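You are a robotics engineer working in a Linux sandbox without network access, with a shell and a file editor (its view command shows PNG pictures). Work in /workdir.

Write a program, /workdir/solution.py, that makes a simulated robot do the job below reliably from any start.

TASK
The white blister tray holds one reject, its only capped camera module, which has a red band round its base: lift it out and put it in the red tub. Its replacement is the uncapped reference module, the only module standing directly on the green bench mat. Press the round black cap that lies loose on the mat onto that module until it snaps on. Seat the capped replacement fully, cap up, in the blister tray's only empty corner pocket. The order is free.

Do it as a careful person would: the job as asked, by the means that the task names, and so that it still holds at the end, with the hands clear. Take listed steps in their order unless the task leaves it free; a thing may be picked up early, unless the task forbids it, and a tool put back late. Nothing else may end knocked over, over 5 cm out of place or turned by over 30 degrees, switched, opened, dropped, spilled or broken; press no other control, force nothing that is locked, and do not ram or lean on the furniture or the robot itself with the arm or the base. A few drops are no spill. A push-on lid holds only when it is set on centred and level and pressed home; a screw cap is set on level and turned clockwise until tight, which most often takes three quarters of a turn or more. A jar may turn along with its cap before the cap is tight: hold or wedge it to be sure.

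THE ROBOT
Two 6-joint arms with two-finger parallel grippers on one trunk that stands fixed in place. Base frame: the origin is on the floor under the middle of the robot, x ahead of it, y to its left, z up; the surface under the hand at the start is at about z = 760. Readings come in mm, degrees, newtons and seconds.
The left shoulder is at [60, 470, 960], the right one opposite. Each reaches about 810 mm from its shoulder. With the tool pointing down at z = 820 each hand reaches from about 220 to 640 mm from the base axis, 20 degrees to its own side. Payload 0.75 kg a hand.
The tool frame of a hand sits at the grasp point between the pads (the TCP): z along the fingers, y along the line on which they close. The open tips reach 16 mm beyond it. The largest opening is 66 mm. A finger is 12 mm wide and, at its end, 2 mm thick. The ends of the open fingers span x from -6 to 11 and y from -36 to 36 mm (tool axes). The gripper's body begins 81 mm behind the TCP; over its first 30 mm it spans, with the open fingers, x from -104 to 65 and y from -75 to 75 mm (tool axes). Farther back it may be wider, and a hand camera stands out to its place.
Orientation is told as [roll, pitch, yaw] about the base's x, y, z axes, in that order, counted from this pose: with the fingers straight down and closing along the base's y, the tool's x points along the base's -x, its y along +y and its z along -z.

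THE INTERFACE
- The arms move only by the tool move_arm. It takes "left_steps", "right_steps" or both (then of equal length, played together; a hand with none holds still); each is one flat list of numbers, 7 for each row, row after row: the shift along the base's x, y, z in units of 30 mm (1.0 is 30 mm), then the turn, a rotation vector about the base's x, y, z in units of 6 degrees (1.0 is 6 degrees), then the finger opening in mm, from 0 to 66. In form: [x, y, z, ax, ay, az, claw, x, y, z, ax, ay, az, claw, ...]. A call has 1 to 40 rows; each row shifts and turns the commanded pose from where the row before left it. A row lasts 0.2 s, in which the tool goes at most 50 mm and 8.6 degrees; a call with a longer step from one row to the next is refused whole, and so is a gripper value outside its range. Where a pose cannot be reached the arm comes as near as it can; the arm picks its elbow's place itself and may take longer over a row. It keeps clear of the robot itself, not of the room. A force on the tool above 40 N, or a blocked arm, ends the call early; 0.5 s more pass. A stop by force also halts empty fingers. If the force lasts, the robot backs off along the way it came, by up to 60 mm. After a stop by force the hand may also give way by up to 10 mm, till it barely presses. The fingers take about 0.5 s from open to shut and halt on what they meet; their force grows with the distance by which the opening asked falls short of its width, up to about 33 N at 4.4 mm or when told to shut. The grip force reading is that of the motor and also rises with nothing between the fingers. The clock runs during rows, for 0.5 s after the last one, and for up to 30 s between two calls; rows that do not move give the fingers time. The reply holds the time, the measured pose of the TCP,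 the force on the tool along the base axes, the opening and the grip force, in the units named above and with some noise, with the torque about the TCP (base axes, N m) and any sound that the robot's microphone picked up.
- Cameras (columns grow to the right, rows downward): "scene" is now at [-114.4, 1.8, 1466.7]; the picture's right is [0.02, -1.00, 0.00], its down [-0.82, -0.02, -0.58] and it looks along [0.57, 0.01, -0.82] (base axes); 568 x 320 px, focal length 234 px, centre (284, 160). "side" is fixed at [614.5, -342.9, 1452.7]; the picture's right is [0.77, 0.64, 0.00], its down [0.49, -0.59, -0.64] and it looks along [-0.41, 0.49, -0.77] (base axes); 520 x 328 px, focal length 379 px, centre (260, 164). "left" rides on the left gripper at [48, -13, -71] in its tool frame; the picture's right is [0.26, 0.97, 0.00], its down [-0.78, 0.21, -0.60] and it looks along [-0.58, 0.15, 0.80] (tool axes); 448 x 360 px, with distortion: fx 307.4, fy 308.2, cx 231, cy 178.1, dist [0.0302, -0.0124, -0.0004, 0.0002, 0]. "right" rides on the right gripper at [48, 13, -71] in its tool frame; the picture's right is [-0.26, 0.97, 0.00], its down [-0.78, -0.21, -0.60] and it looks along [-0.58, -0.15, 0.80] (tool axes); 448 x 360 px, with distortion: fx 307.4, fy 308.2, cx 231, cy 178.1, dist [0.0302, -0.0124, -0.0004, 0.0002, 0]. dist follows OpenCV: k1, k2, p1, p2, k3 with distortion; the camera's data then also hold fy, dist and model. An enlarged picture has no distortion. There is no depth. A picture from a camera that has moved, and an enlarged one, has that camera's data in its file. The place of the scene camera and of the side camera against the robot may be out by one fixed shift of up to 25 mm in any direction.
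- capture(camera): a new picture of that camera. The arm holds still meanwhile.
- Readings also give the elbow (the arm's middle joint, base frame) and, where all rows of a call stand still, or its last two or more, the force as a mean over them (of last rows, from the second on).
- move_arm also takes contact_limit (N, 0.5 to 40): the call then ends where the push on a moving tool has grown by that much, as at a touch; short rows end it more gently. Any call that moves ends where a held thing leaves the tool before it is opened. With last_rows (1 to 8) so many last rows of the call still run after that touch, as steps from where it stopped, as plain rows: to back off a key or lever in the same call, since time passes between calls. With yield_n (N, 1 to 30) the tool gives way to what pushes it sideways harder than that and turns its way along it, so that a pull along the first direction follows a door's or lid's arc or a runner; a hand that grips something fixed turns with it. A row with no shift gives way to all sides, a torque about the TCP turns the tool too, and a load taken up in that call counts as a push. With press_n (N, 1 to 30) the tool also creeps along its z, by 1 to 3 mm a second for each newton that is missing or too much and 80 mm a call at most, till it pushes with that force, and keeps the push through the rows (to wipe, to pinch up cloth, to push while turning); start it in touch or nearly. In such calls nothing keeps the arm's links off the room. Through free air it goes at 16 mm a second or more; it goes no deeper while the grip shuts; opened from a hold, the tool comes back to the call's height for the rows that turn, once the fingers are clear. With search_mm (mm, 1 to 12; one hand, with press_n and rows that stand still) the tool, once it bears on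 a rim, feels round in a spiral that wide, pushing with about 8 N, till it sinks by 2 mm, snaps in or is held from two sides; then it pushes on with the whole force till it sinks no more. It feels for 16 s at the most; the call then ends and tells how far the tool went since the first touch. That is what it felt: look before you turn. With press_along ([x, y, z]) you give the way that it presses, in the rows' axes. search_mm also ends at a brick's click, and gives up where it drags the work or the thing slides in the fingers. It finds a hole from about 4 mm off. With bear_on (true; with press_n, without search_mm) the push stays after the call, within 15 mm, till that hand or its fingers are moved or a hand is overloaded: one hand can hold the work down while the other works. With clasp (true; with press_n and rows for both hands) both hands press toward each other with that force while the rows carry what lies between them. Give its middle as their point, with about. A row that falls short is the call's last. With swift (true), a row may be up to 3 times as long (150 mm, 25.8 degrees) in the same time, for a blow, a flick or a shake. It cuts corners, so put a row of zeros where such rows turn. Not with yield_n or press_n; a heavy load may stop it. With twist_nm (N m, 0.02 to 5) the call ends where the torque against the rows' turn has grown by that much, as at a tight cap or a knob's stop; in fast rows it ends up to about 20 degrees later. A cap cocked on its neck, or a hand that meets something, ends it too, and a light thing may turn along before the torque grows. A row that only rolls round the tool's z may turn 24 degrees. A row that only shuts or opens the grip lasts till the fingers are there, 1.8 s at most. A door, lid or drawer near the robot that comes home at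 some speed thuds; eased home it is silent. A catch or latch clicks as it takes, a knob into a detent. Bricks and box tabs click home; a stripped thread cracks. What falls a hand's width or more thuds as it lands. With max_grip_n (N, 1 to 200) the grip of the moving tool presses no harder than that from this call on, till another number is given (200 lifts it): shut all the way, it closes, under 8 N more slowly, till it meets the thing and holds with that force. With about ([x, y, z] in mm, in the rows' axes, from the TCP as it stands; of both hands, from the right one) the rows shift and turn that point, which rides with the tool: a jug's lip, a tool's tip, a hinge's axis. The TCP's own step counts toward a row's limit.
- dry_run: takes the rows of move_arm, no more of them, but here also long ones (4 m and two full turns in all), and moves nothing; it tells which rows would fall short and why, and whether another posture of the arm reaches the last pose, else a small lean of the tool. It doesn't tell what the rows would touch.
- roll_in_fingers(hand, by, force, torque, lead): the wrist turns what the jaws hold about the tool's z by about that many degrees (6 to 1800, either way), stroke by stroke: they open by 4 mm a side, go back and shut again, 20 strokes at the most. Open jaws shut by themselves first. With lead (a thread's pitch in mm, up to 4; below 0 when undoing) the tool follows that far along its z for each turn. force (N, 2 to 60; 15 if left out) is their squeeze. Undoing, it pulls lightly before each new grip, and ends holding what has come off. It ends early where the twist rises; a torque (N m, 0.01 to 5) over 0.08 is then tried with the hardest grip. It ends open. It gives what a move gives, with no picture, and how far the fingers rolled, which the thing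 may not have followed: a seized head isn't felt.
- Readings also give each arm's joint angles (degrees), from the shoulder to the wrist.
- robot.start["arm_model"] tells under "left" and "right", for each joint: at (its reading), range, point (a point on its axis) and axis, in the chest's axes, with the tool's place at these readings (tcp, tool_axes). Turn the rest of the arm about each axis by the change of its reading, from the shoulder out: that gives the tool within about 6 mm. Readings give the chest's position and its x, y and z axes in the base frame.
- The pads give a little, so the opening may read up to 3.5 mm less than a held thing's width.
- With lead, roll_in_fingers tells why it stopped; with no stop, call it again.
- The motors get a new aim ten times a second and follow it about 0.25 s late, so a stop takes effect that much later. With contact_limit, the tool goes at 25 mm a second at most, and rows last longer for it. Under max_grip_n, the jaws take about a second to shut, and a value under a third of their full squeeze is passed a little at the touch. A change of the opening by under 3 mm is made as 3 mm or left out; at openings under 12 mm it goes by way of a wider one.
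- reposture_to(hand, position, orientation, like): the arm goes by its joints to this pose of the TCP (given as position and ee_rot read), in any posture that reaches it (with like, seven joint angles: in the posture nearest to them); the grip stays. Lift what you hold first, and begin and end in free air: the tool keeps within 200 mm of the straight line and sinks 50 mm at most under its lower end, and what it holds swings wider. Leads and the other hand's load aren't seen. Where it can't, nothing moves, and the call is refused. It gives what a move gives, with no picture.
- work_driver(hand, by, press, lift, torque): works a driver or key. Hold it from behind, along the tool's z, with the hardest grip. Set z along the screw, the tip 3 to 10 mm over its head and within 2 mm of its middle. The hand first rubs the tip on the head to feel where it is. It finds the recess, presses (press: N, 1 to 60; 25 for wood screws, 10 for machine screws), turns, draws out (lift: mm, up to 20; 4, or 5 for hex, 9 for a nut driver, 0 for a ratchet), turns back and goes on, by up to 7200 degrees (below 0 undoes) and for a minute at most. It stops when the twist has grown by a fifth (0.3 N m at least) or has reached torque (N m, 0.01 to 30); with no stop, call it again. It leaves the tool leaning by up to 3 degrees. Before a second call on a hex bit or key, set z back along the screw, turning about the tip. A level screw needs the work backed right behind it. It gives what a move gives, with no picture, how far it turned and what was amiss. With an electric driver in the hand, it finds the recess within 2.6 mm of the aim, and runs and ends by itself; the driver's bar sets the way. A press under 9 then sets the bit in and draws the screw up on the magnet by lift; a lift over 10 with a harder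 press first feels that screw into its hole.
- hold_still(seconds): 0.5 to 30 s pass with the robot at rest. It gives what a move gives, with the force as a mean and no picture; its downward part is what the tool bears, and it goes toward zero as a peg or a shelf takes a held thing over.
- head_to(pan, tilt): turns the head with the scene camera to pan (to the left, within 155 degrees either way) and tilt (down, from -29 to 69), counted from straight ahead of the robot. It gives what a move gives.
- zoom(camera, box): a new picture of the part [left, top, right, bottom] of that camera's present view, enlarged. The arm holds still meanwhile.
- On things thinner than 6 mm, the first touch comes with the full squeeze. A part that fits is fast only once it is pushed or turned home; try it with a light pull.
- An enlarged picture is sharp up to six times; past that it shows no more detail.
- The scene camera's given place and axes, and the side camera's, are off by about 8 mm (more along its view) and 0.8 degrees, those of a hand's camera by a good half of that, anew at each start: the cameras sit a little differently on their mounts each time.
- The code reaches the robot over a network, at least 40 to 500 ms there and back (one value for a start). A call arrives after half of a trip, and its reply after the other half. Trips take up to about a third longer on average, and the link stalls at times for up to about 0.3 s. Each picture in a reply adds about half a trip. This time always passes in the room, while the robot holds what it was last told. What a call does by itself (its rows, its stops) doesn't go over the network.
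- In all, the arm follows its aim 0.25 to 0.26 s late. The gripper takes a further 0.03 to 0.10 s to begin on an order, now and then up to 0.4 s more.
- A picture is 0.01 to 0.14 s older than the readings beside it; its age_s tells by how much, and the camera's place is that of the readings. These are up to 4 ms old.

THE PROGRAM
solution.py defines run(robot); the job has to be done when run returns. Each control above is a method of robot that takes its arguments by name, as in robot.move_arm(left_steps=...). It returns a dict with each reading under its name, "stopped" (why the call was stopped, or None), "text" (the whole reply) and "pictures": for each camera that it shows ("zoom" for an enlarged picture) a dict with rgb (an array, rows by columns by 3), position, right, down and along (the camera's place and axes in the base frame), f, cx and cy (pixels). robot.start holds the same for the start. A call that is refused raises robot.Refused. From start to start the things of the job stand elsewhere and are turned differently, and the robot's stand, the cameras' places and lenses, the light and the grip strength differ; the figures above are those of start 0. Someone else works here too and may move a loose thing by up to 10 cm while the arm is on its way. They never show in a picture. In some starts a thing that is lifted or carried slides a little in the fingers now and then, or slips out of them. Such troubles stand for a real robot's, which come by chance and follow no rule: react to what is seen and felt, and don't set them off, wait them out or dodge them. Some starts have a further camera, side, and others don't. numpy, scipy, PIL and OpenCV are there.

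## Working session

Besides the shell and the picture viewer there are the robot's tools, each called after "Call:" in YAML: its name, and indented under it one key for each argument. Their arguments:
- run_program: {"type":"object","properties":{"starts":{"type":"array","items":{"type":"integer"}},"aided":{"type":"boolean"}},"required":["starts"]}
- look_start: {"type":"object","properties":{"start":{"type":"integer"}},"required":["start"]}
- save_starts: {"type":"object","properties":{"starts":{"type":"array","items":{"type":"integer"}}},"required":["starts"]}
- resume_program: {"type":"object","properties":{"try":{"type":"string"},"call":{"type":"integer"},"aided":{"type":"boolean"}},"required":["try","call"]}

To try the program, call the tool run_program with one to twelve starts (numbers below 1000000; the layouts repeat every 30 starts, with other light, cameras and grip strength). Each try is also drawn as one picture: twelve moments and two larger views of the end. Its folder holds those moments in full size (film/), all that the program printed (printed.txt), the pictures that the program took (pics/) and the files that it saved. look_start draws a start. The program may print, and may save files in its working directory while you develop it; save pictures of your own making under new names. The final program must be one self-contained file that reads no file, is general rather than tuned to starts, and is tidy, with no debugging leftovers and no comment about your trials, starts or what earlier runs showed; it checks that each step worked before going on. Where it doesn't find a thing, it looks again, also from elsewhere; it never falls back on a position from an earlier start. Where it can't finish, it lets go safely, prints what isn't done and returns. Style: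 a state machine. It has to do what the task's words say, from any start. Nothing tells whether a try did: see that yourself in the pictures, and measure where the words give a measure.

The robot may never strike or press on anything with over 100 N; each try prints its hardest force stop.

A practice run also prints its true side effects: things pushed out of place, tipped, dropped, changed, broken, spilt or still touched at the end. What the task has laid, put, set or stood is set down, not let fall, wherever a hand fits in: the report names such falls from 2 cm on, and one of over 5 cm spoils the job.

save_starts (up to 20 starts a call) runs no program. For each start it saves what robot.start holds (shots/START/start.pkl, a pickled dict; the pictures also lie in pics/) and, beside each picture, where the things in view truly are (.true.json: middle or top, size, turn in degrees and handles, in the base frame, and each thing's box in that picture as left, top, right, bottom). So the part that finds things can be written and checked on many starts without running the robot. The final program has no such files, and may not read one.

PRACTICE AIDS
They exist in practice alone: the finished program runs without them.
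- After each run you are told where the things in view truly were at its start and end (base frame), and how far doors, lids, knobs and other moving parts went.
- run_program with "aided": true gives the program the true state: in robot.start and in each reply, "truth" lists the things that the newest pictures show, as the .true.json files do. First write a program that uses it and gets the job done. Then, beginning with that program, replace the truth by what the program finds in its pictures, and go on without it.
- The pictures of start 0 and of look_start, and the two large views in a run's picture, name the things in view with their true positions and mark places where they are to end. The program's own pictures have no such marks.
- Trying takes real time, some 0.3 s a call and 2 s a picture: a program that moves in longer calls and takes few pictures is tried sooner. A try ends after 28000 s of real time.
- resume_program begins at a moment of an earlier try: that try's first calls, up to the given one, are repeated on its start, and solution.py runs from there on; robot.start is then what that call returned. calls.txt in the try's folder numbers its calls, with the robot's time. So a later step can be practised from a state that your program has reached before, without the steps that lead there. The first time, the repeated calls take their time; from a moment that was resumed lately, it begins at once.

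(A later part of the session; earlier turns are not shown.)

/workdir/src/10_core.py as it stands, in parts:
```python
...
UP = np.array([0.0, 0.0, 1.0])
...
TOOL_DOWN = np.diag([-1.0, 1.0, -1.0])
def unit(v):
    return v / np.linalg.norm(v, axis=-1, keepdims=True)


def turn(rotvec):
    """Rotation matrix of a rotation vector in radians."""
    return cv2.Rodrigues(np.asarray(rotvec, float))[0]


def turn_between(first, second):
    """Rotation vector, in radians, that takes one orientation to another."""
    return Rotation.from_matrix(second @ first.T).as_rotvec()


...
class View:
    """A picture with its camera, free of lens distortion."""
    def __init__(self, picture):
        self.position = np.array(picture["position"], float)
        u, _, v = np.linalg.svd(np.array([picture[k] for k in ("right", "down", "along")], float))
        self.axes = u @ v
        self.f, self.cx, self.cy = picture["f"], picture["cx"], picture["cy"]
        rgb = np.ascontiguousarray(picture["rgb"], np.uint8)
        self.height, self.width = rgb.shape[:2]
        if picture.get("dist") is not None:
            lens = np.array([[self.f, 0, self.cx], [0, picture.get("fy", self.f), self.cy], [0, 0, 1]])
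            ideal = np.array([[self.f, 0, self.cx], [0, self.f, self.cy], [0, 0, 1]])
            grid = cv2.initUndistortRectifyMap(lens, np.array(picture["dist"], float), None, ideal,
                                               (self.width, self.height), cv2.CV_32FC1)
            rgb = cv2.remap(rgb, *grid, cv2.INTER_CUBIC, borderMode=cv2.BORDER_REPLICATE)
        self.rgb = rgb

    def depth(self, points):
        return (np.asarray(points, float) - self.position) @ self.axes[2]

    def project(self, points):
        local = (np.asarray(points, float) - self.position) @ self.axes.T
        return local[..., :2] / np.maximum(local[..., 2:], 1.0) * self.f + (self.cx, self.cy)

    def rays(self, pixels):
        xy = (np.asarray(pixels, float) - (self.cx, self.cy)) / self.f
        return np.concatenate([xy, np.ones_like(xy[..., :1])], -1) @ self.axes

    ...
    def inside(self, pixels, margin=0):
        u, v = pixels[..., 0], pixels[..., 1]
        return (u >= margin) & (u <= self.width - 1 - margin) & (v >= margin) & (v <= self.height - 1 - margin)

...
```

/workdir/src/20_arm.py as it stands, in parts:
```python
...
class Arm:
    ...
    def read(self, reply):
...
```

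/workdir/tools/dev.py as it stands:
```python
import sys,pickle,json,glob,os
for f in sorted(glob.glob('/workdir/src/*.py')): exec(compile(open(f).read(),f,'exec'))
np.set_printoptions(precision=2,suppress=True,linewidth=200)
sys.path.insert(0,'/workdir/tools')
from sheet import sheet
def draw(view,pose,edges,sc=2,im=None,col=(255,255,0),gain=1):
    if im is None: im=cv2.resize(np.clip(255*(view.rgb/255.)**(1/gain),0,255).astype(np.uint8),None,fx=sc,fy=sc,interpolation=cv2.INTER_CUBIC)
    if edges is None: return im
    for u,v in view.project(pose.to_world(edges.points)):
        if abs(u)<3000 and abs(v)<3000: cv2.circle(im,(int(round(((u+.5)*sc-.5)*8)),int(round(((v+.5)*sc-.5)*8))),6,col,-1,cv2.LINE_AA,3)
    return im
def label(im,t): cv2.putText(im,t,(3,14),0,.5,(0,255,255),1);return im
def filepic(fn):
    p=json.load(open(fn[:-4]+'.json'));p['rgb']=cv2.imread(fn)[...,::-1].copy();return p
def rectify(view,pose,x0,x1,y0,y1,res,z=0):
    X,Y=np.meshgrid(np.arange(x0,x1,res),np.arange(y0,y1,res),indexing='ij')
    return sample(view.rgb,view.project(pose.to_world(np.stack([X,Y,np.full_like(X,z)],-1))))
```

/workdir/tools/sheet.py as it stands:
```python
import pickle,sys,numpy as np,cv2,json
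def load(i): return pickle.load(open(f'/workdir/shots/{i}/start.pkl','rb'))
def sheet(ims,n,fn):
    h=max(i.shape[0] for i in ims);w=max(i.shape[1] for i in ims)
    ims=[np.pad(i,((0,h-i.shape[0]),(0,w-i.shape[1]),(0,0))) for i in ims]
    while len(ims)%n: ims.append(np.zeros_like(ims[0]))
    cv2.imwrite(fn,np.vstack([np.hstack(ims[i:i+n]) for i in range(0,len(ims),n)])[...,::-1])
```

```bash
cd /workdir; cat > src/30_fit.py <<'E'


# ---------------------------------------------------------------------------
# Fitting edge models to pictures
# ---------------------------------------------------------------------------

BRIGHTER, DARKER, GREENER, ANY = (1.0, 0.0), (-1.0, 0.0), (0.0, 1.0), (0.0, 0.0)


class Pose:
    """Place and axes of a thing; its third axis points up."""

    def __init__(self, origin, axes=None):
        self.origin = np.array(origin, float)
        self.axes = np.eye(3) if axes is None else axes

    @property
    def up(self):
        return self.axes[:, 2]

    def to_world(self, points):
        return np.asarray(points, float) @ self.axes.T + self.origin

    def to_local(self, points):
        return (np.asarray(points, float) - self.origin) @ self.axes

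    def carry(self, local):
        """The pose in the world of one that is given in this frame."""
        return Pose(self.to_world(local.origin), self.axes @ local.axes)

    def relative(self, pose):
        return Pose(self.to_local(pose.origin), self.axes.T @ pose.axes)

    def moved(self, shift):
        return Pose(self.origin + shift, self.axes)


class Edges:
    """Edge points of a model, each with the change that the picture shows along `across`."""

    def __init__(self, points, along, across, change=ANY):
        self.points = np.asarray(points, float).reshape(-1, 3)
        self.along = np.broadcast_to(along, self.points.shape).astype(float)
        self.across = np.broadcast_to(across, self.points.shape).astype(float)
        self.change = np.broadcast_to(change, (len(self.points), 2)).astype(float)

    def __getitem__(self, keep):
        return Edges(self.points[keep], self.along[keep], self.across[keep], self.change[keep])

    @staticmethod
    def join(parts):
        return Edges(*(np.concatenate([getattr(p, k) for p in parts]) for k in ("points", "along", "across", "change")))

    @staticmethod
    def line(start, end, across, change, spacing):
        start, end = np.array(start, float), np.array(end, float)
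        count = max(2, int(np.linalg.norm(end - start) / spacing) + 1)
        return Edges(np.linspace(start, end, count), unit(end - start), across, change)

    @staticmethod
    def ring(radius, z, change, stretch=0.0, count=72):
        """A level circle, drawn out along x by `stretch` to either side."""
        angles = (np.arange(count) + 0.5) * 2 * math.pi / count
        out = np.c_[np.cos(angles), np.sin(angles), np.zeros(count)]
        parts = [Edges(out * radius + UP * z + np.sign(out) * (stretch, 0, 0), np.cross(UP, out), out, change)]
        for side in (-1, 1) if stretch else ():
            parts.append(Edges.line((-stretch, side * radius, z), (stretch, side * radius, z), (0, side, 0), change, 0.8))
        return Edges.join(parts)

    @staticmethod
    def flanks(radius, low, high, change, eye, stretch=0.0):
        """The two upright outlines of a cylinder as seen from the eye."""
        parts = []
        for side in (-1, 1):
            angle = math.atan2(eye[1], eye[0]) + side * math.acos(min(1.0, radius / max(math.hypot(*eye[:2]), 1e-6)))
            out = np.array([math.cos(angle), math.sin(angle), 0.0])
            foot = out * radius + (math.copysign(stretch, out[0]), 0, 0)
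            parts.append(Edges.line(foot + UP * low, foot + UP * high, out, change, 0.8))
        return Edges.join(parts)

    def facing(self, eye):
        return ((eye - self.points) * self.across).sum(1) > 0

    def seen_from(self, eye, solids):
        """Drops the points that lie behind solids, given as (radius, low, high, stretch)."""
        seen = np.ones(len(self.points), bool)
        slope = (eye - self.points) / np.maximum(eye[2] - self.points[:, 2:], 1e-3)
        for radius, low, high, stretch in solids:
            rise = np.linspace(low, high, 12) - self.points[:, 2:]
            x, y = (self.points[:, k:k + 1] + slope[:, k:k + 1] * rise for k in (0, 1))
            seen &= ~((rise > 0.2) & (np.hypot(np.maximum(np.abs(x) - stretch, 0), y) < radius - 0.02)).any(1)
        return self[seen]


def sample(image, pixels):
    flat = pixels.reshape(-1, 2).astype(np.float32)
    grid = np.pad(flat, ((0, -len(flat) % 1024), (0, 0))).reshape(-1, 1024, 2)
    values = cv2.remap(image, grid, None, cv2.INTER_LINEAR, borderMode=cv2.BORDER_REPLICATE)
    return values.reshape(-1, *image.shape[2:])[:len(flat)].reshape(*pixels.shape[:-1], *image.shape[2:])


def smooth(image, sigma):
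    return cv2.GaussianBlur(image.astype(np.float32), (0, 0), sigma)


def shades(view, sigma=0.7):
    """Brightness and greenness of a picture."""
    rgb = view.rgb.astype(np.float32)
    return np.dstack([smooth(rgb.mean(2), sigma), smooth(2 * (rgb[..., 1] - rgb[..., 0]), max(sigma, 1.1))])


def trace(view, pose, edges):
    """The edge points within the picture, their pixels and the picture's directions across them."""
    points = pose.to_world(edges.points)
    pixels = view.project(points)
    along = unit(view.project(points + 0.05 * edges.along @ pose.axes.T) - pixels + 1e-12)
    normals = np.c_[along[:, 1], -along[:, 0]]
    across = view.project(points + 0.05 * edges.across @ pose.axes.T) - pixels
    normals *= np.where((normals * across).sum(1) < 0, -1, 1)[:, None]
    keep = view.inside(pixels, 3) & (view.depth(points) > 20)
    return edges[keep], pixels[keep], normals[keep]


def response(slope, change):
    """How well slopes (points, places, shades) show the change expected at each point."""
    signed = (slope * change[:, None]).sum(-1)
    return np.where(change.any(1)[:, None], signed, 0.7 * np.linalg.norm(slope, axis=-1))


def search_edges(view, edges, pose, shifts, sigma, full):
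    """Scores, from 0 to 1, for the pose moved by each of the shifts. An edge counts in full
    from the slope `full` on, in a picture blurred by sigma."""
    image = view.blurred_slopes(sigma)
    edges, _, normals = trace(view, pose, edges)
    if len(normals) < 12:
        return np.zeros(len(shifts))
    points, scores = pose.to_world(edges.points), []
    for part in np.array_split(shifts, len(shifts) * len(points) // 300000 + 1):
        pixels = view.project(points[:, None] + part[None])
        slopes = sample(image, pixels)
        across = slopes[..., :2] * normals[:, None, :1] + slopes[..., 2:] * normals[:, None, 1:]
        along = slopes[..., :2] * normals[:, None, 1:] - slopes[..., 2:] * normals[:, None, :1]
        value = response(across, edges.change) - 0.5 * np.abs(response(along, edges.change))
        scores.append((value / (np.abs(value) + full) * view.inside(pixels)).mean(0))
    return np.concatenate(scores)


def shifts_in_view(view, point, across, along, step, depth_step):
    """A grid of shifts across and along the line of sight to a point."""
    sight = unit(point - view.position)
    first = unit(np.cross(sight, view.axes[1]))
    a, b = (np.arange(-int(r / s), int(r / s) + 1) * s for r, s in ((across, step), (along, depth_step)))
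    return np.stack(np.meshgrid(a, a, b), -1).reshape(-1, 3) @ np.array([first, np.cross(sight, first), sight])


def fit_edges(view, model, pose, reaches, shift_sd, turn_sd, floor=1.5, prior=None):
    """Refines a pose so that model(pose), a set of Edges, lies on the picture's edges.

    Each pass searches `reach` mm to either side. The pose is held near the prior by the standard
    deviations in mm and, about its own axes, in degrees. Returns the pose and the share of edge
    points that found their edge."""
    image, prior, share = shades(view), prior or pose, 0.0
    stiffness = 1 / np.r_[np.broadcast_to(shift_sd, 3), np.radians(np.broadcast_to(turn_sd, 3))]
    for reach in reaches:
        edges, pixels, normals = trace(view, pose, model(pose))
        if len(pixels) < 12:
            return pose, 0.0
        scale = view.f / view.depth(pose.to_world(edges.points))
        span = np.clip(reach * scale, 1.5, 40)
        offsets = np.arange(-int(2 * span.max()) - 1, int(2 * span.max()) + 2) / 2
        spots = pixels[:, None] + normals[:, None] * offsets[None, :, None]
        aside, ahead = np.c_[-normals[:, 1], normals[:, 0]][:, None], 0.75 * normals[:, None]
        slope = response(sum(sample(image, spots + k * aside + ahead) - sample(image, spots + k * aside - ahead)
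                             for k in (-1.2, 0, 1.2)) / 4.5, edges.change)
        peak = np.zeros_like(slope, bool)
        peak[:, 1:-1] = (slope[:, 1:-1] >= slope[:, :-2]) & (slope[:, 1:-1] > slope[:, 2:]) & (slope[:, 1:-1] > floor)
        near = np.abs(offsets) / span[:, None]
        merit = np.where(peak & (near <= 1), np.sqrt(np.maximum(slope, 0)) * np.exp(-near ** 2), 0)
        best, found = np.clip(merit.argmax(1), 1, len(offsets) - 2), merit.max(1) > 0
        low, mid, high = (slope[np.arange(len(best)), best + k] for k in (-1, 0, 1))
        bend = np.minimum(low - 2 * mid + high, -1e-6)
        targets = pixels + normals * (offsets[best] + np.clip(0.25 * (low - high) / bend, -0.25, 0.25))[:, None]
        trust = found * np.clip(mid / (3 * floor), 0, 1)
        for _ in range(4):
            points = pose.to_world(edges.points)
            now = view.project(points)
            miss = ((targets - now) * normals).sum(1)
            outward = (normals * (now - (view.cx, view.cy))).sum(1)[:, None]
            pull = (normals @ view.axes[:2] * view.f - outward * view.axes[2]) / view.depth(points)[:, None]
            frame = np.kron(np.eye(2), pose.axes)
            jacobian = np.c_[pull, np.cross(points - pose.origin, pull)] @ frame
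            weight = trust / (1 + (miss / np.maximum(0.4 * span, 0.6)) ** 2) ** 2
            drift = np.r_[prior.origin - pose.origin, turn_between(pose.axes, prior.axes)] @ frame
            step = np.linalg.solve(jacobian.T @ (jacobian * weight[:, None]) + np.diag(stiffness ** 2),
                                   jacobian.T @ (weight * miss) + stiffness ** 2 * drift)
            pose = Pose(pose.origin + pose.axes @ step[:3], pose.axes @ turn(step[3:]))
        share = float(np.mean(found & (np.abs(miss) < np.maximum(1.0, 0.15 * scale))))
    return pose, share
E
python3 - <<'E'
s=open('/workdir/src/10_core.py').read()
s=s.replace("""        self.rgb = rgb

""","""        self.rgb = rgb
        self.slopes = {}

    def blurred_slopes(self, sigma):
        \"\"\"Slopes of brightness and greenness to the right and downward, scaled to the blur.\"\"\"
        if sigma not in self.slopes:
            image = shades(self, sigma)
            self.slopes[sigma] = np.dstack([cv2.Sobel(image, -1, *way) for way in ((1, 0), (0, 1))]) * (sigma / 8)
        return self.slopes[sigma]

""")
open('/workdir/src/10_core.py','w').write(s)
E
cat > src/40_models.py <<'E'


# ---------------------------------------------------------------------------
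# Shapes of the fingers, the cap, the module and the tray
# ---------------------------------------------------------------------------

TIP = 16.0                    # reach of the fingertips beyond the TCP
CAP_RADIUS, CAP_HEIGHT = 11.875, 11.25
MODULE_RADIUS, MODULE_HEIGHT = 12.6, 20.0
CAP_SEAT = 12.0               # height of a seated cap's lower rim above the module's foot
PITCH, ROWS, COLUMNS, TRAY_BORDER, POCKET_RIM = 33.75, 8, 6, 21.9, 14.83
TRAY_HEIGHT = 11.0

CAP_SOLIDS = [(CAP_RADIUS, 0, 7.5, 0), (9.8, 7.5, 10.9, 0)]
MODULE_SOLIDS = [(12.4, 0, 7.6, 0), (11.2, 7.6, 10.3, 0), (6.5, 10.3, 19.6, 3.87)]


def finger_edges(opening):
    """Outline of both fingertips, in tool axes, as the hand's camera sees it."""
    parts = []
    for side in (-1, 1):
        near, far = (np.array([x, side * opening / 2, TIP]) for x in (5.08, -5.08))
        outer = near + (0, side * 1.37, 0)
        out_way, in_way = np.array([0.189, side * 0.443, -1]), np.array([-0.351, side * 0.096, -1])
        parts += [Edges.line(near - (0.8, 0, 0), far + (0.8, 0, 0), UP, ANY, 0.4),
                  Edges.line(outer + out_way, outer + 24 * out_way, (0, side, 0), ANY, 0.8),
                  Edges.line(far + in_way, far + 28 * in_way, (-1, 0, 0), ANY, 1.0)]
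    return Edges.join(parts)


def cap_edges(eye):
    top, shoulder = Edges.ring(9.81, 10.9, DARKER), Edges.ring(CAP_RADIUS, 7.47, DARKER)
    for ring in (top, shoulder):
        ring.change[~ring.facing(eye)] = ANY
    return Edges.join([Edges.ring(6.97, CAP_HEIGHT, BRIGHTER), top, Edges.ring(10.87, 8.26, BRIGHTER), shoulder,
                       Edges.flanks(CAP_RADIUS, 0.5, 7.0, ANY, eye)]).seen_from(eye, CAP_SOLIDS)


def band_edges(eye):
    """The light band round the reference module's base."""
    rim = Edges.ring(12.65, 7.64, GREENER)
    return Edges.join([Edges.ring(12.62, 0.34, DARKER), Edges.ring(12.33, 7.64, BRIGHTER, count=96),
                       rim[~rim.facing(eye)], Edges.flanks(12.62, 0.5, 7.5, GREENER, eye)])


def module_edges(eye):
    top, back = Edges.ring(6.0, MODULE_HEIGHT, DARKER, 3.87, 40), Edges.ring(6.5, 19.4, ANY, 3.87, 40)
    return Edges.join([band_edges(eye), top[top.facing(eye)], back[~back.facing(eye)],
                       Edges.flanks(6.5, 12, 19, ANY, eye, 3.87)]).seen_from(eye, MODULE_SOLIDS)


def seen_by(view, shape):
    """The model that fit_edges takes, for a shape whose edges depend on the eye's place."""
    return lambda pose: shape(pose.to_local(view.position))


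def pocket_centre(row, column):
    return np.array([(row - (ROWS - 1) / 2) * PITCH, (column - (COLUMNS - 1) / 2) * PITCH, 0.0])


def tray_edges():
    """The tray's outline and the rims of its pockets, from the middle of its top."""
    x, y, _ = pocket_centre(ROWS - 1, COLUMNS - 1) + TRAY_BORDER
    outline, rims = [], []
    for side in (-1, 1):
        outline += [Edges.line((side * x, 5 - y, 0), (side * x, y - 5, 0), (side, 0, 0), DARKER, 2),
                    Edges.line((5 - x, side * y, 0), (x - 5, side * y, 0), (0, side, 0), DARKER, 2)]
        for row, column in np.ndindex(ROWS, COLUMNS):
            for out, along in np.eye(3)[[[0, 1], [1, 0]]]:
                middle = pocket_centre(row, column) + side * POCKET_RIM * out
                rims.append(Edges.line(middle - 6 * along, middle + 6 * along, side * out, BRIGHTER, 2.9))
    return Edges.join(outline), Edges.join(outline + rims)


TRAY_OUTLINE, TRAY_EDGES = tray_edges()


def fit_round_thing(view, shape, guess, across, along, turn_sd=5.0, spins=(0,)):
    """Pose and share of found edges of a cap or module within `across` and `along` mm of a guess."""
    scale = view.f / view.depth(guess.origin)
    model, starts = seen_by(view, shape), []
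    shifts = shifts_in_view(view, guess.origin, across, along, 0.6, 3.0)
    for spin in spins:
        pose = Pose(guess.origin, guess.axes @ turn(UP * math.radians(spin)))
        scores = search_edges(view, model(pose)[::2], pose, shifts, max(0.8, round(0.35 * scale, 1)), 4.0)
        starts.append((scores.max(), pose.moved(shifts[scores.argmax()])))
        if len(spins) > 1:
            shifts = shifts[np.argsort(-scores)[:400]]
    starts.sort(key=lambda start: -start[0])
    fits = [fit_edges(view, model, pose, (0.8, 0.6, 0.4, 0.3, 0.3), 10.0, (turn_sd / 4, turn_sd / 4, 10.0))
            for _, pose in starts[:3]]
    return max(fits, key=lambda fit: fit[1])


def fit_fingers(view, tool, opening):
    """Where the fingers truly are as the camera sees them, and the share of their outline found."""
    edges = finger_edges(opening)
    shifts = shifts_in_view(view, tool.to_world((0, 0, TIP)), 9, 12, 0.75, 1.5)
    scores = search_edges(view, edges[::2], tool, shifts, 1.2, 3.0)
    fits = [fit_edges(view, lambda pose: edges, tool.moved(shifts[k]), (1.2, 0.8, 0.5, 0.5), 10.0, 0.15)
            for k in np.argsort(-scores)[:3]]
    return max(fits, key=lambda fit: fit[1])
E
cat > tmp/i1.py <<'E'
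exec(open('tools/dev.py').read())
from sheet import load
import time
ims=[];O={'left':[],'right':[]}
for i in range(20):
    s=load(i)
    for side in ('left','right'):
        v=View(s['pictures'][side]);tool=Pose(s[side+'_position'],Rotation.from_euler("xyz",s[side+"_ee_rot"],degrees=True).as_matrix()@TOOL_DOWN)
        t=time.time();p,sh=fit_fingers(v,tool,s[side+'_width']);o=tool.to_local(p.to_world([0,0,16]))-[0,0,16];O[side].append(o)
        print(i,side,s[side+'_width'],o,np.degrees(turn_between(np.eye(3),tool.relative(p).axes)),round(sh,2),round(time.time()-t,2))
        ims.append(label(draw(v,p,finger_edges(66)[::3],1,gain=1.6)[60:260],f'{i} {side} {sh:.2f}'))
for k in O: print(k,np.mean(O[k],0),np.std(O[k],0))
sheet(ims,4,'tmp/a.png')
E
python3 tmp/i1.py
```

```text
0 left 66.0 [ 0.22 -1.32  3.25] [ 0.06 -0.02  0.  ] 1.0 0.18
0 right 66.0 [4.55 2.06 0.27] [ 0.17 -0.1  -0.24] 1.0 0.16
1 left 66.0 [ 3.27 -6.32  6.91] [ 0.23 -0.06 -0.33] 0.98 0.17
1 right 66.0 [-5.36 -3.58  9.49] [ 0.1  -0.04 -0.15] 0.93 0.16
2 left 65.9 [-2.29 -1.94  0.63] [ 0.05 -0.09  0.03] 1.0 0.15
2 right 65.9 [ 8.81  4.95 -7.06] [ 0.06 -0.02 -0.22] 0.99 0.16
3 left 66.0 [ 1.83  2.32 -0.21] [ 0.13  0.01 -0.14] 1.0 0.15
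3 right 66.0 [6.56 3.01 0.56] [-0.07 -0.08  0.  ] 0.96 0.15
4 left 66.0 [ 8.74 -1.61 -7.73] [ 0.08 -0.07 -0.  ] 0.97 0.15
4 right 66.0 [ 5.02 -3.95  0.59] [ 0.23 -0.08 -0.33] 0.92 0.15
5 left 65.9 [ 9.12  6.72 -2.74] [ 0.02  0.07 -0.03] 0.99 0.15
5 right 65.9 [6.54 2.26 1.79] [ 0.02 -0.05  0.03] 1.0 0.15
6 left 65.9 [ 3.87 -0.63 -6.03] [-0.06 -0.05  0.11] 1.0 0.15
6 right 65.9 [ 5.68  0.72 -0.45] [-0.03 -0.08 -0.1 ] 0.99 0.15
7 left 66.1 [1.07 1.62 3.26] [-0.25 -0.09  0.35] 0.99 0.16
7 right 66.1 [ 3.03  2.97 -2.57] [-0.11 -0.09  0.15] 0.96 0.16
8 left 66.0 [ 3.68  5.45 -4.94] [-0.2  -0.09  0.38] 1.0 0.15
8 right 66.0 [ 0.01 -0.96  1.77] [-0.02 -0.1   0.01] 0.98 0.15
9 left 66.0 [ 1.59 -2.76  0.91] [-0.01 -0.12  0.05] 0.97 0.15
9 right 66.0 [ 3.18 -1.8   2.43] [ 0.2  -0.07 -0.26] 0.91 0.16
10 left 66.0 [-4.    0.19  5.25] [-0.03 -0.05  0.09] 0.97 0.15
10 right 66.0 [ 5.71  3.26 -4.68] [-0.08 -0.06  0.03] 0.88 0.16
11 left 65.9 [ 0.35 -5.06  3.11] [-0.18 -0.05  0.31] 0.95 0.15
11 right 65.9 [-1.36 -4.95  3.73] [ 0.09 -0.07 -0.13] 0.92 0.15
12 left 66.0 [ 0.59 -0.76  5.25] [-0.    0.    0.08] 1.0 0.16
12 right 66.0 [ 1.51  7.19 -6.37] [ 0.27 -0.04 -0.32] 0.78 0.16
13 left 66.1 [ 3.96 -4.06  4.43] [0.   0.   0.13] 0.98 0.19
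13 right 66.1 [  9.85  -3.01 -10.99] [ 0.18 -0.1  -0.21] 0.92 0.17
14 left 66.0 [13.27 -2.88 -5.33] [-0.06 -0.14  0.24] 0.99 0.17
14 right 66.0 [-1.55 -3.86  5.03] [ 0.11 -0.05 -0.2 ] 0.99 0.16
15 left 66.1 [ 5.5  -2.97  0.04] [-0.05 -0.12  0.13] 1.0 0.15
15 right 66.1 [ 3.28 -4.43 -4.91] [ 0.08 -0.1  -0.05] 0.97 0.16
16 left 65.9 [-1.95  5.19  7.96] [ 0.15 -0.02 -0.21] 0.99 0.16
16 right 65.9 [ 2.71  0.94 -1.96] [ 0.03 -0.09 -0.15] 0.99 0.17
17 left 66.1 [ 0.79 -1.02  3.4 ] [ 0.03 -0.06 -0.  ] 0.99 0.16
17 right 66.1 [3.95 2.77 3.67] [ 0.03 -0.07 -0.13] 0.99 0.15
18 left 65.9 [ 0.45 -0.07  8.51] [ 0.19 -0.07 -0.22] 1.0 0.16
18 right 65.9 [ 0.71 -2.37  1.53] [ 0.31 -0.06 -0.4 ] 0.98 0.16
19 left 66.0 [ 5.8  -0.06 -6.59] [-0.24 -0.06  0.49] 0.99 0.16
19 right 66.0 [-4.37  0.51  6.32] [ 0.16  0.   -0.31] 0.97 0.16
left [ 2.79 -0.5   0.97] [4.07 3.33 4.92]
right [ 2.92  0.09 -0.09] [3.93 3.39 4.83]
```

View /workdir/tmp/a.png

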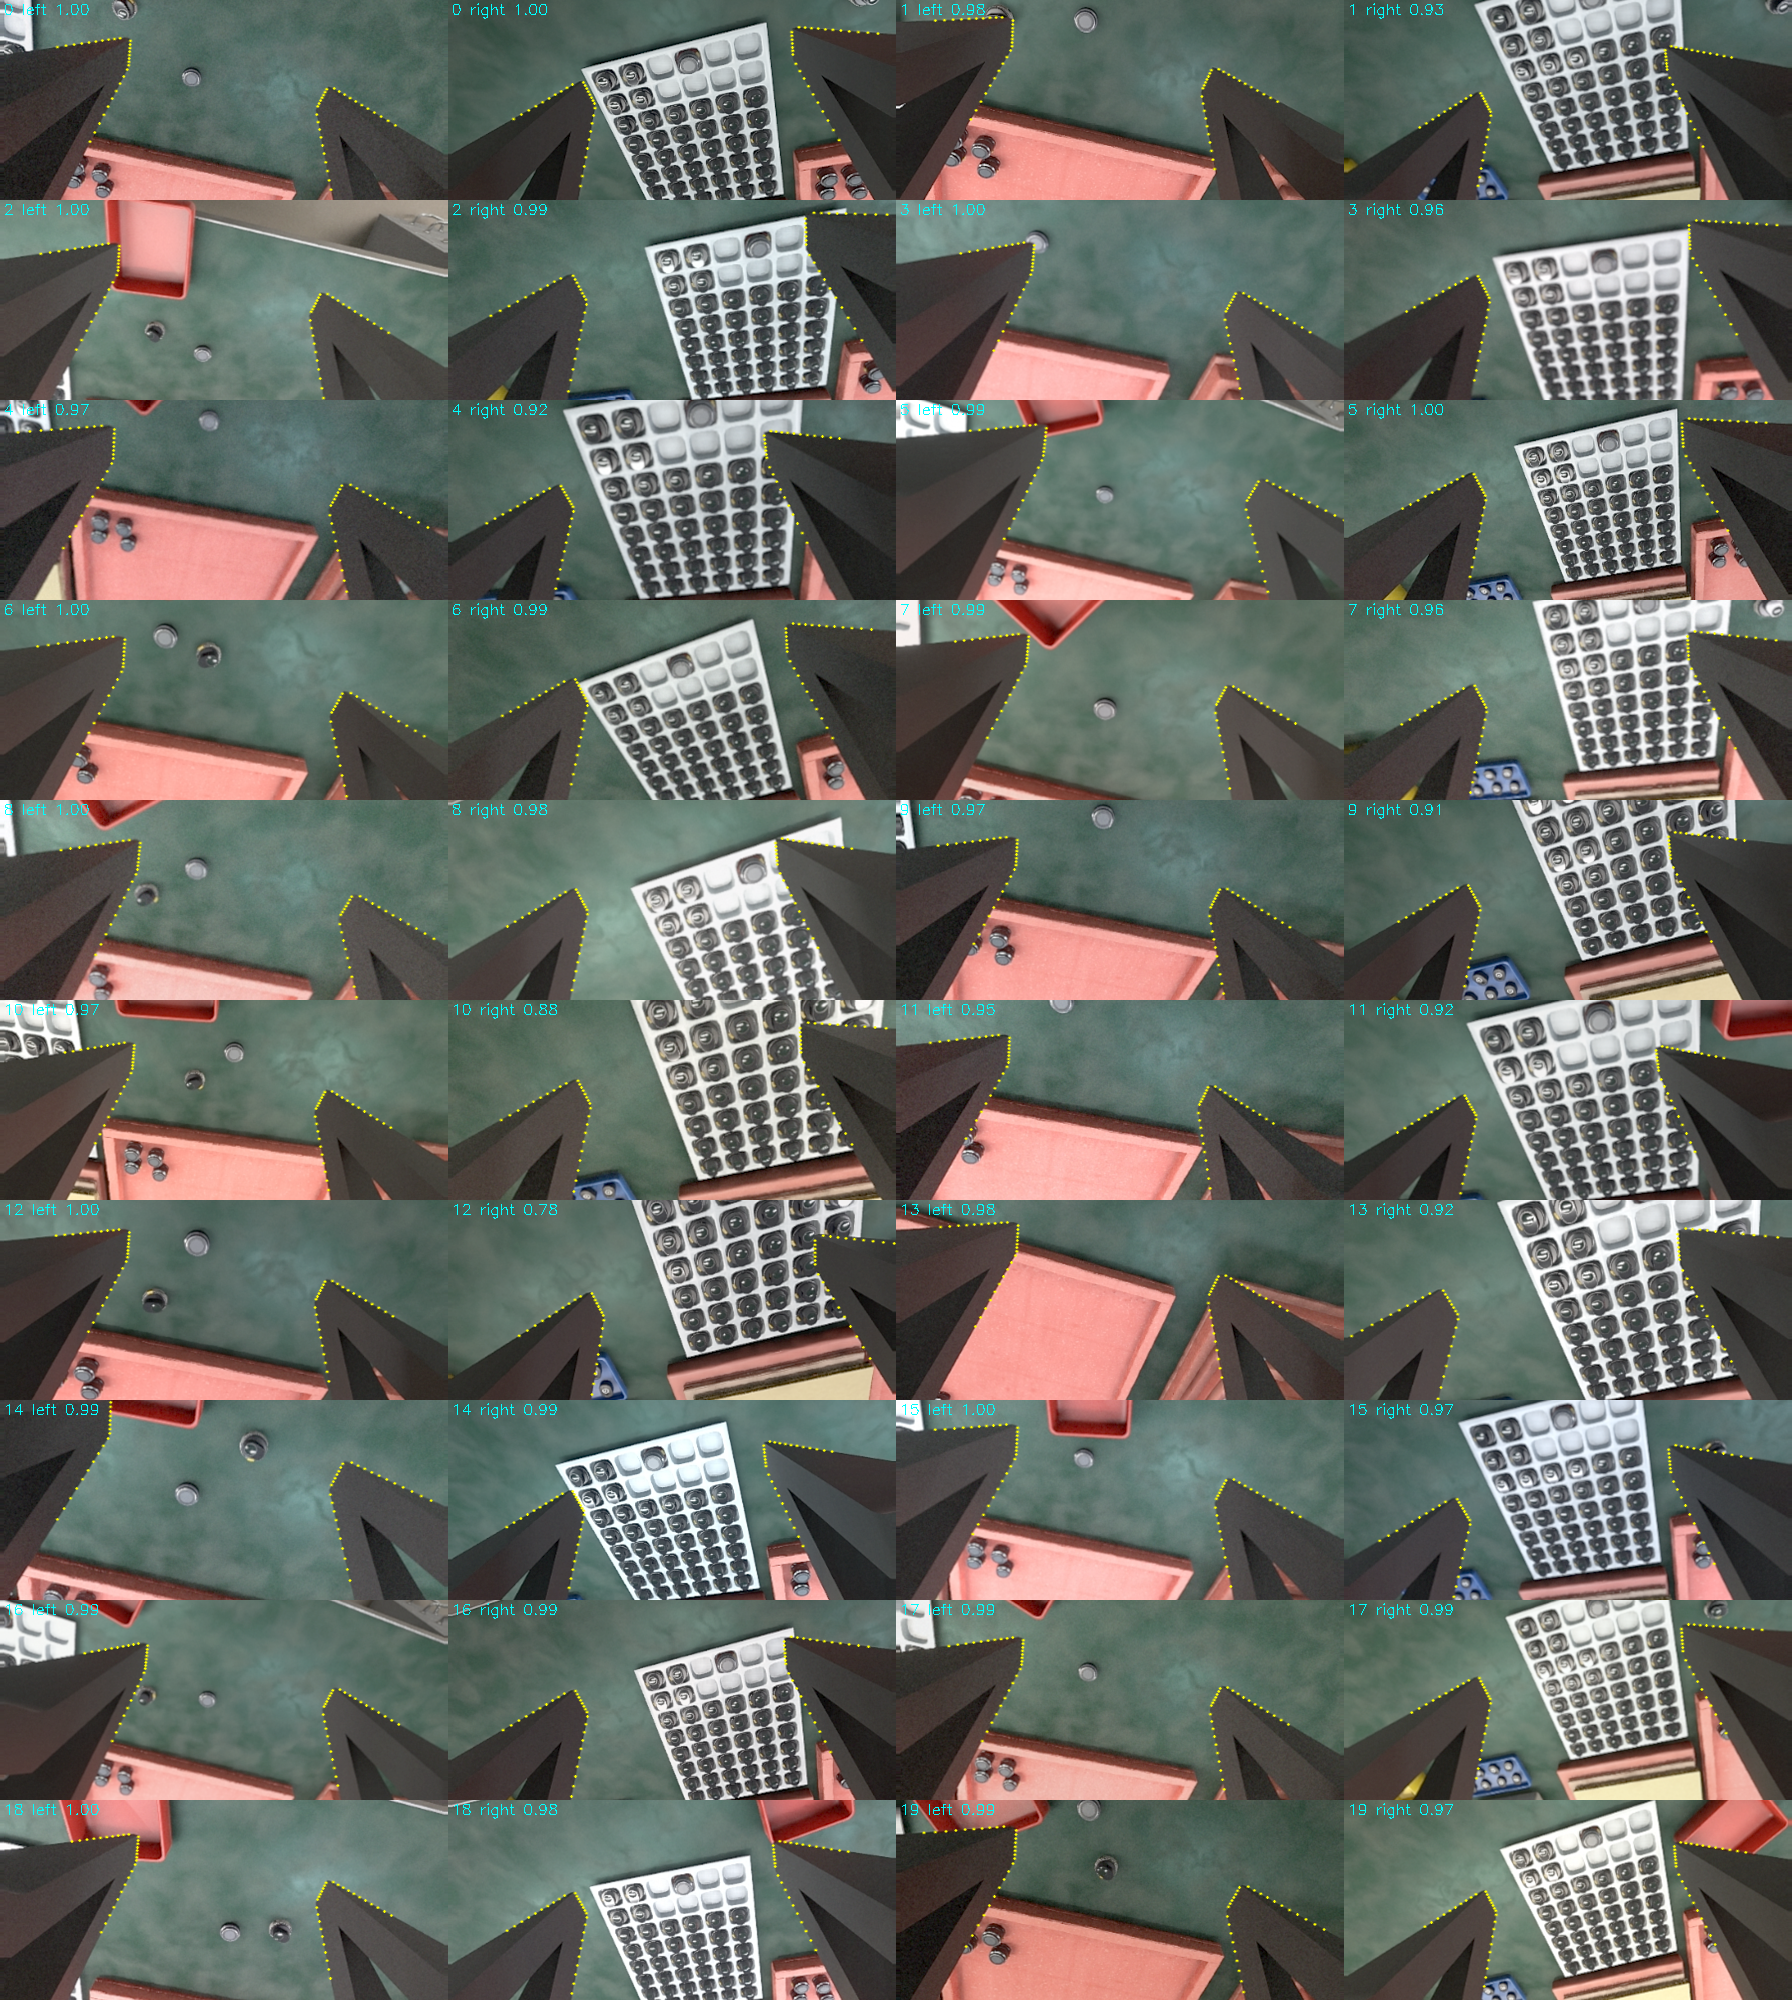

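```bash
cd /workdir; python3 - <<'E'
s=open('src/40_models.py').read()
s=s.replace("TIP = 16.0                    # reach of the fingertips beyond the TCP","TIP = np.array([2.85, 0.0, 16.0])     # the middle between the fingertips, in tool axes")
s=s.replace("near, far = (np.array([x, side * opening / 2, TIP]) for x in (5.08, -5.08))","near, far = (TIP + (x, side * opening / 2, 0) for x in (5.08, -5.08))")
s=s.replace("shifts_in_view(view, tool.to_world((0, 0, TIP)), 9, 12, 0.75, 1.5)","shifts_in_view(view, tool.to_world(TIP), 14, 22, 0.8, 2.0)")
open('src/40_models.py','w').write(s)
E
cat > tmp/i2.py <<'E'
exec(open('tools/dev.py').read())
import time
ims=[]
def blobguess(v,h):
    g=shades(v,2)[...,1];m=(g<.4*np.median(g)).astype(np.uint8);m=ndimage.binary_fill_holes(m);m=cv2.morphologyEx(m.astype(np.uint8),cv2.MORPH_OPEN,np.ones((9,9)))
    n,l,st,c=cv2.connectedComponentsWithStats(m);k=1+np.argmin(np.linalg.norm(c[1:]-[224,180],axis=1))
    r=v.rays(c[k]);return Pose(v.position+r*v.f*25/st[k,2]-UP*h)
for run,idx in (('005_start0',[(33,0),(35,0),(37,0),(39,1),(41,1)]),('005_start3',[(33,0),(35,0),(37,0)])):
    m,T,D=pickle.load(open(f'runs/{run}/data.pkl','rb'))
    for i,k in idx:
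        v=View(D[i]['pic']);g=blobguess(v,[6,10][k]);t=time.time()
        sh=[cap_edges,module_edges][k];p,s=fit_round_thing(v,sh,g,5,18,spins=[(0,),range(0,180,15)][k])
        print(run,i,p.origin,p.origin-g.origin,np.degrees(p.up[:2]),round(s,2),round(time.time()-t,2))
        ims.append(label(draw(v,p,seen_by(v,sh)(p),1.5,gain=1.6)[50:450,100:550],f'{i} {s:.2f}'))
for f in ('003_start0/pics/030','003_start0/pics/034','003_start0/pics/007','003_start0/pics/011'):
    v=View(filepic(glob.glob(f'runs/{f}*.png')[0]));k=int(f[-2]=='3');g=blobguess(v,[6,10][k])
    sh=[cap_edges,module_edges][k];p,s=fit_round_thing(v,sh,g,5,18,spins=[(0,),range(0,180,15)][k]);print(f,p.origin,p.origin-g.origin,np.degrees(p.up[:2]),round(s,2))
    ims.append(label(draw(v,p,seen_by(v,sh)(p),1.5,gain=1.6)[50:450,100:550],f'{i} {s:.2f}'))
sheet(ims,4,'tmp/a.png')
E
python3 tmp/i2.py
```

```text
005_start0 33 [468.52 123.03 766.37] [-4.06  2.88 10.33] [-0.3  -1.45] 0.74 0.14
005_start0 35 [467.13 122.69 764.96] [-3.38  2.64  8.25] [-1.21 -1.57] 0.76 0.11
005_start0 37 [467.67 121.66 763.2 ] [-2.65  2.05  7.24] [-1.17 -1.39] 0.78 0.1
005_start0 39 [405.08  24.72 763.45] [ 2.13 -1.64  3.  ] [-2.9  -0.38] 0.83 0.2
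005_start0 41 [404.32  24.48 762.34] [ 3.31 -2.89  1.67] [-3.72  0.41] 0.86 0.2
005_start3 33 [465.93 132.66 770.29] [-6.67  3.75 14.5 ] [-0.39  0.42] 0.37 0.12
005_start3 35 [466.67 131.44 767.52] [-5.51  3.06 10.83] [ 1.48 -1.02] 0.58 0.1
005_start3 37 [459.54 135.33 776.62] [-12.52   6.71  19.96] [ 0.1  -0.77] 0.19 0.1
003_start0/pics/030 [408.91  26.83 759.85] [ 1.65 -1.06  1.37] [-1.94 -0.04] 0.88
003_start0/pics/034 [407.35  26.09 762.42] [ 2.25 -2.21  0.43] [-3.19 -0.09] 0.87
003_start0/pics/007 [472.06 124.36 764.64] [-2.53  1.6  12.81] [-2.34 -0.55] 0.52
003_start0/pics/011 [464.06 123.95 767.26] [-5.02  3.77  8.9 ] [-1.8  -1.24] 0.42
```

View /workdir/tmp/a.png

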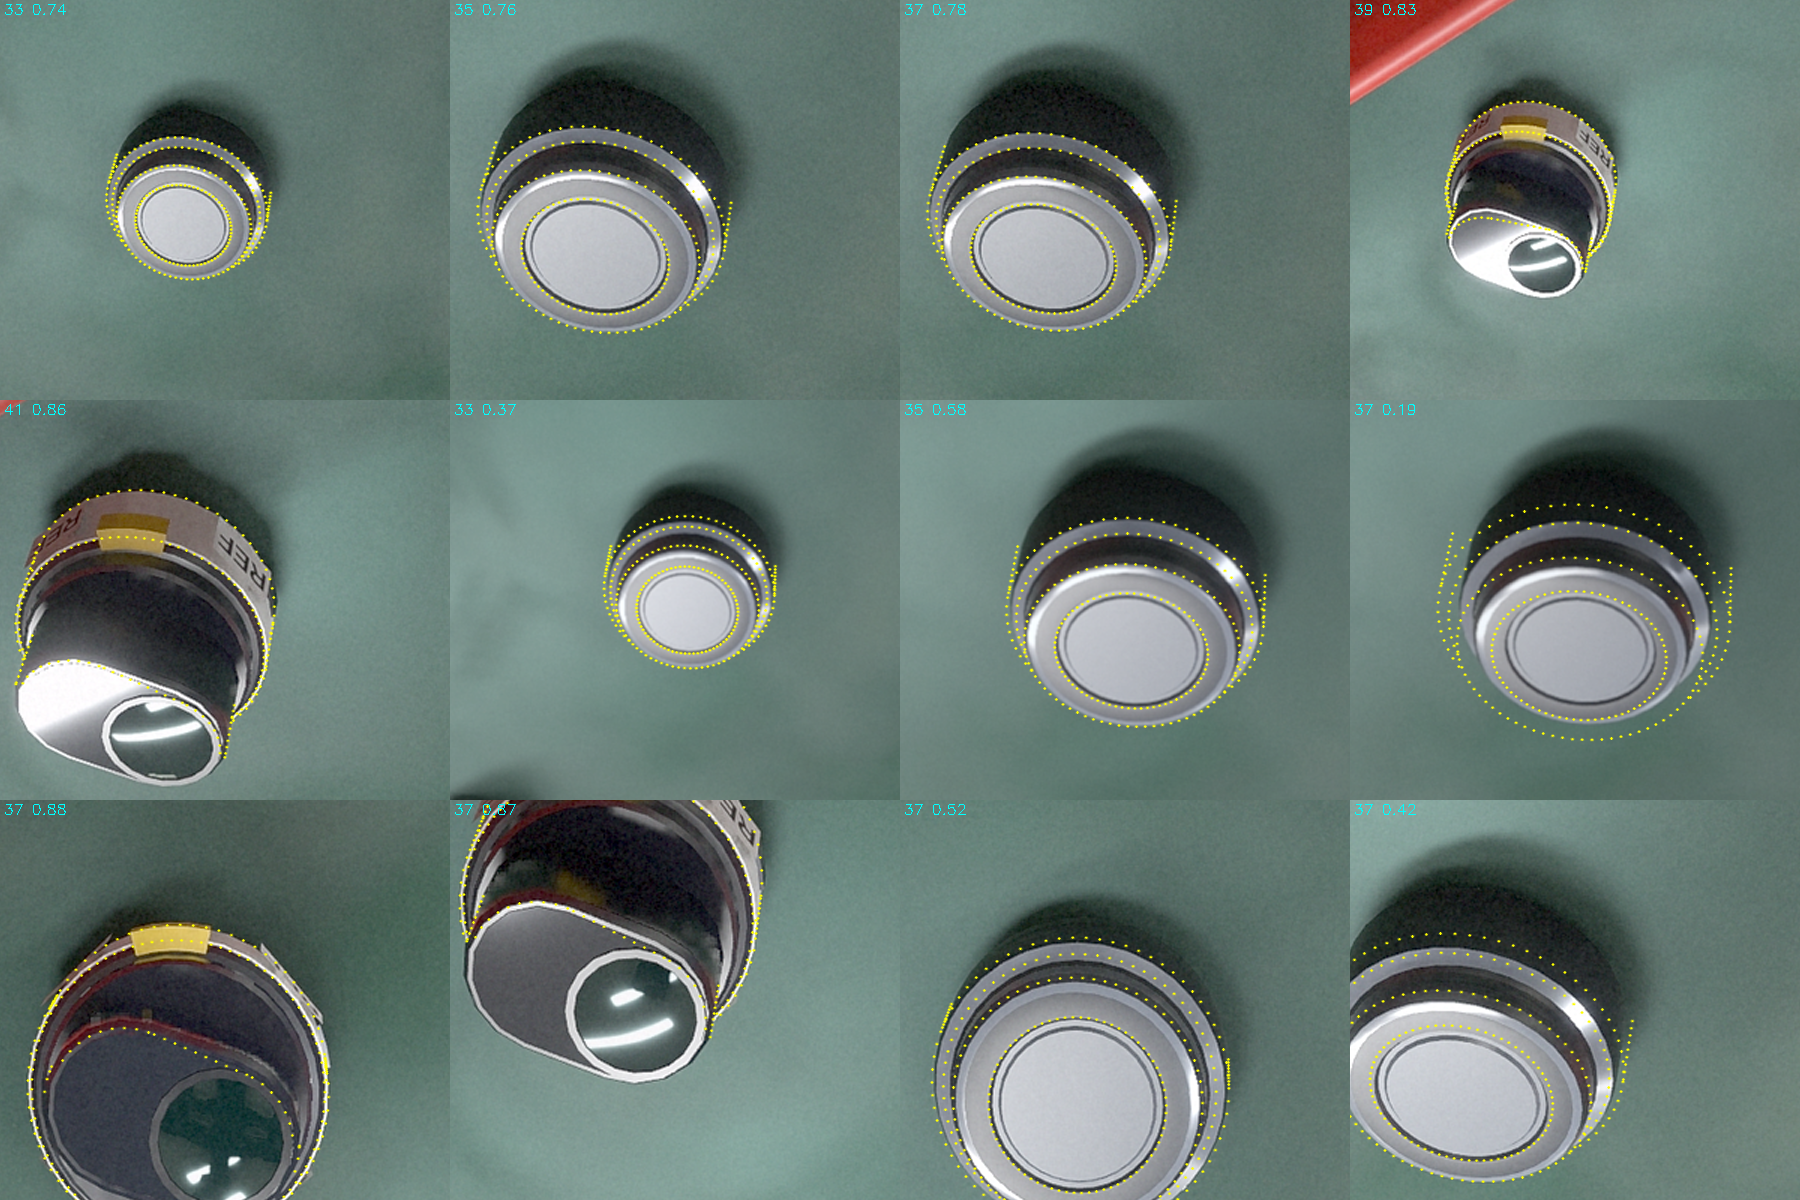

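```bash
cd /workdir; cat > tmp/i3.py <<'E'
exec(open('tools/dev.py').read())
m,T,D=pickle.load(open(f'runs/005_start0/data.pkl','rb'))
v=View(D[37]['pic']);o,a=pickle.load(open('tmp/capP.pkl','rb'))[37];p=Pose(o,a);M=seen_by(v,cap_edges)
print(fit_edges(v,M,p,(0.3,0.3),10,1.2)[0].origin,fit_edges(v,M,p,(0.3,0.3),10,1.2)[1],o)
ray=unit(o-v.position)
for sg in (1,2,3,4):
    print(sg,search_edges(v,M(p),p,np.arange(-15,16,3)[:,None]*ray,sg,4.))
q=Pose([467.67,121.66,763.2])
for k in range(8):
    q,s=fit_edges(v,M,q,(0.5,),10,1.2);print(q.origin,np.degrees(q.up[:2]),s)
E
python3 tmp/i3.py
```

```text
[468.86 120.69 761.78] 0.7837837837837838 [468.88 120.28 761.67]
1 [ 0.01  0.04 -0.01  0.07  0.34  0.59  0.35  0.18  0.2   0.13  0.06]
2 [-0.    0.05  0.07  0.23  0.53  0.57  0.4   0.31  0.23  0.19  0.14]
3 [-0.01  0.05  0.15  0.33  0.5   0.47  0.4   0.33  0.25  0.18  0.13]
4 [-0.04  0.05  0.16  0.29  0.37  0.37  0.35  0.31  0.24  0.17  0.09]
[468.39 121.15 762.31] [-0.91 -0.81] 0.7027027027027027
[468.82 120.88 761.88] [-1.74 -1.12] 0.8023255813953488
[469.02 120.76 761.68] [-2.07 -1.15] 0.7992277992277992
[469.07 120.73 761.63] [-2.18 -1.16] 0.7953667953667953
[469.1  120.71 761.6 ] [-2.2  -1.13] 0.7953667953667953
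[469.11 120.7  761.59] [-2.22 -1.12] 0.7953667953667953
[469.1  120.7  761.59] [-2.21 -1.12] 0.7992277992277992
[469.1  120.7  761.59] [-2.21 -1.12] 0.7992277992277992
```

```bash
cd /workdir; cat > tmp/i4.py <<'E'
exec(open('tools/dev.py').read())
def strip(v,p,E,half=1.2):
    e,px,n=trace(v,p,E);sc=v.f/v.depth(p.origin)
    o=np.linspace(-half,half,97)*sc
    im=sample(v.rgb,px[:,None]+n[:,None]*o[None,:,None]).transpose(1,0,2)
    im=cv2.resize(np.clip(255*(im/255.)**.6,0,255).astype(np.uint8),None,fx=6,fy=2,interpolation=cv2.INTER_NEAREST);im[97,::6]=(255,0,0);return im
if __name__=='__main__':
  ims=[]
  for run,i,q in (('005_start0',37,[469.1,120.7,761.59]),('005_start0',14,[427.78,-152.11,774.63]),('005_start3',35,[466.67,131.44,767.52])):
    m,T,D=pickle.load(open(f'runs/{run}/data.pkl','rb'))
    v=View(D[i]['pic']);M=seen_by(v,cap_edges);q=Pose(q)
    for k in range(12): q,s=fit_edges(v,M,q,(0.5,),10,1.2)
    print(q.origin,np.degrees(q.up[:2]),s)
    ims.append(strip(v,q,M(q)))
  sheet(ims,1,'tmp/a.png')
E
python3 tmp/i4.py
```

```text
[469.11 120.7  761.59] [-2.22 -1.12] 0.7953667953667953
[ 427.27 -152.77  775.38] [-0.07  0.59] 0.7596899224806202
[470.84 129.41 763.07] [-4.6  -0.23] 0.5056603773584906
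```

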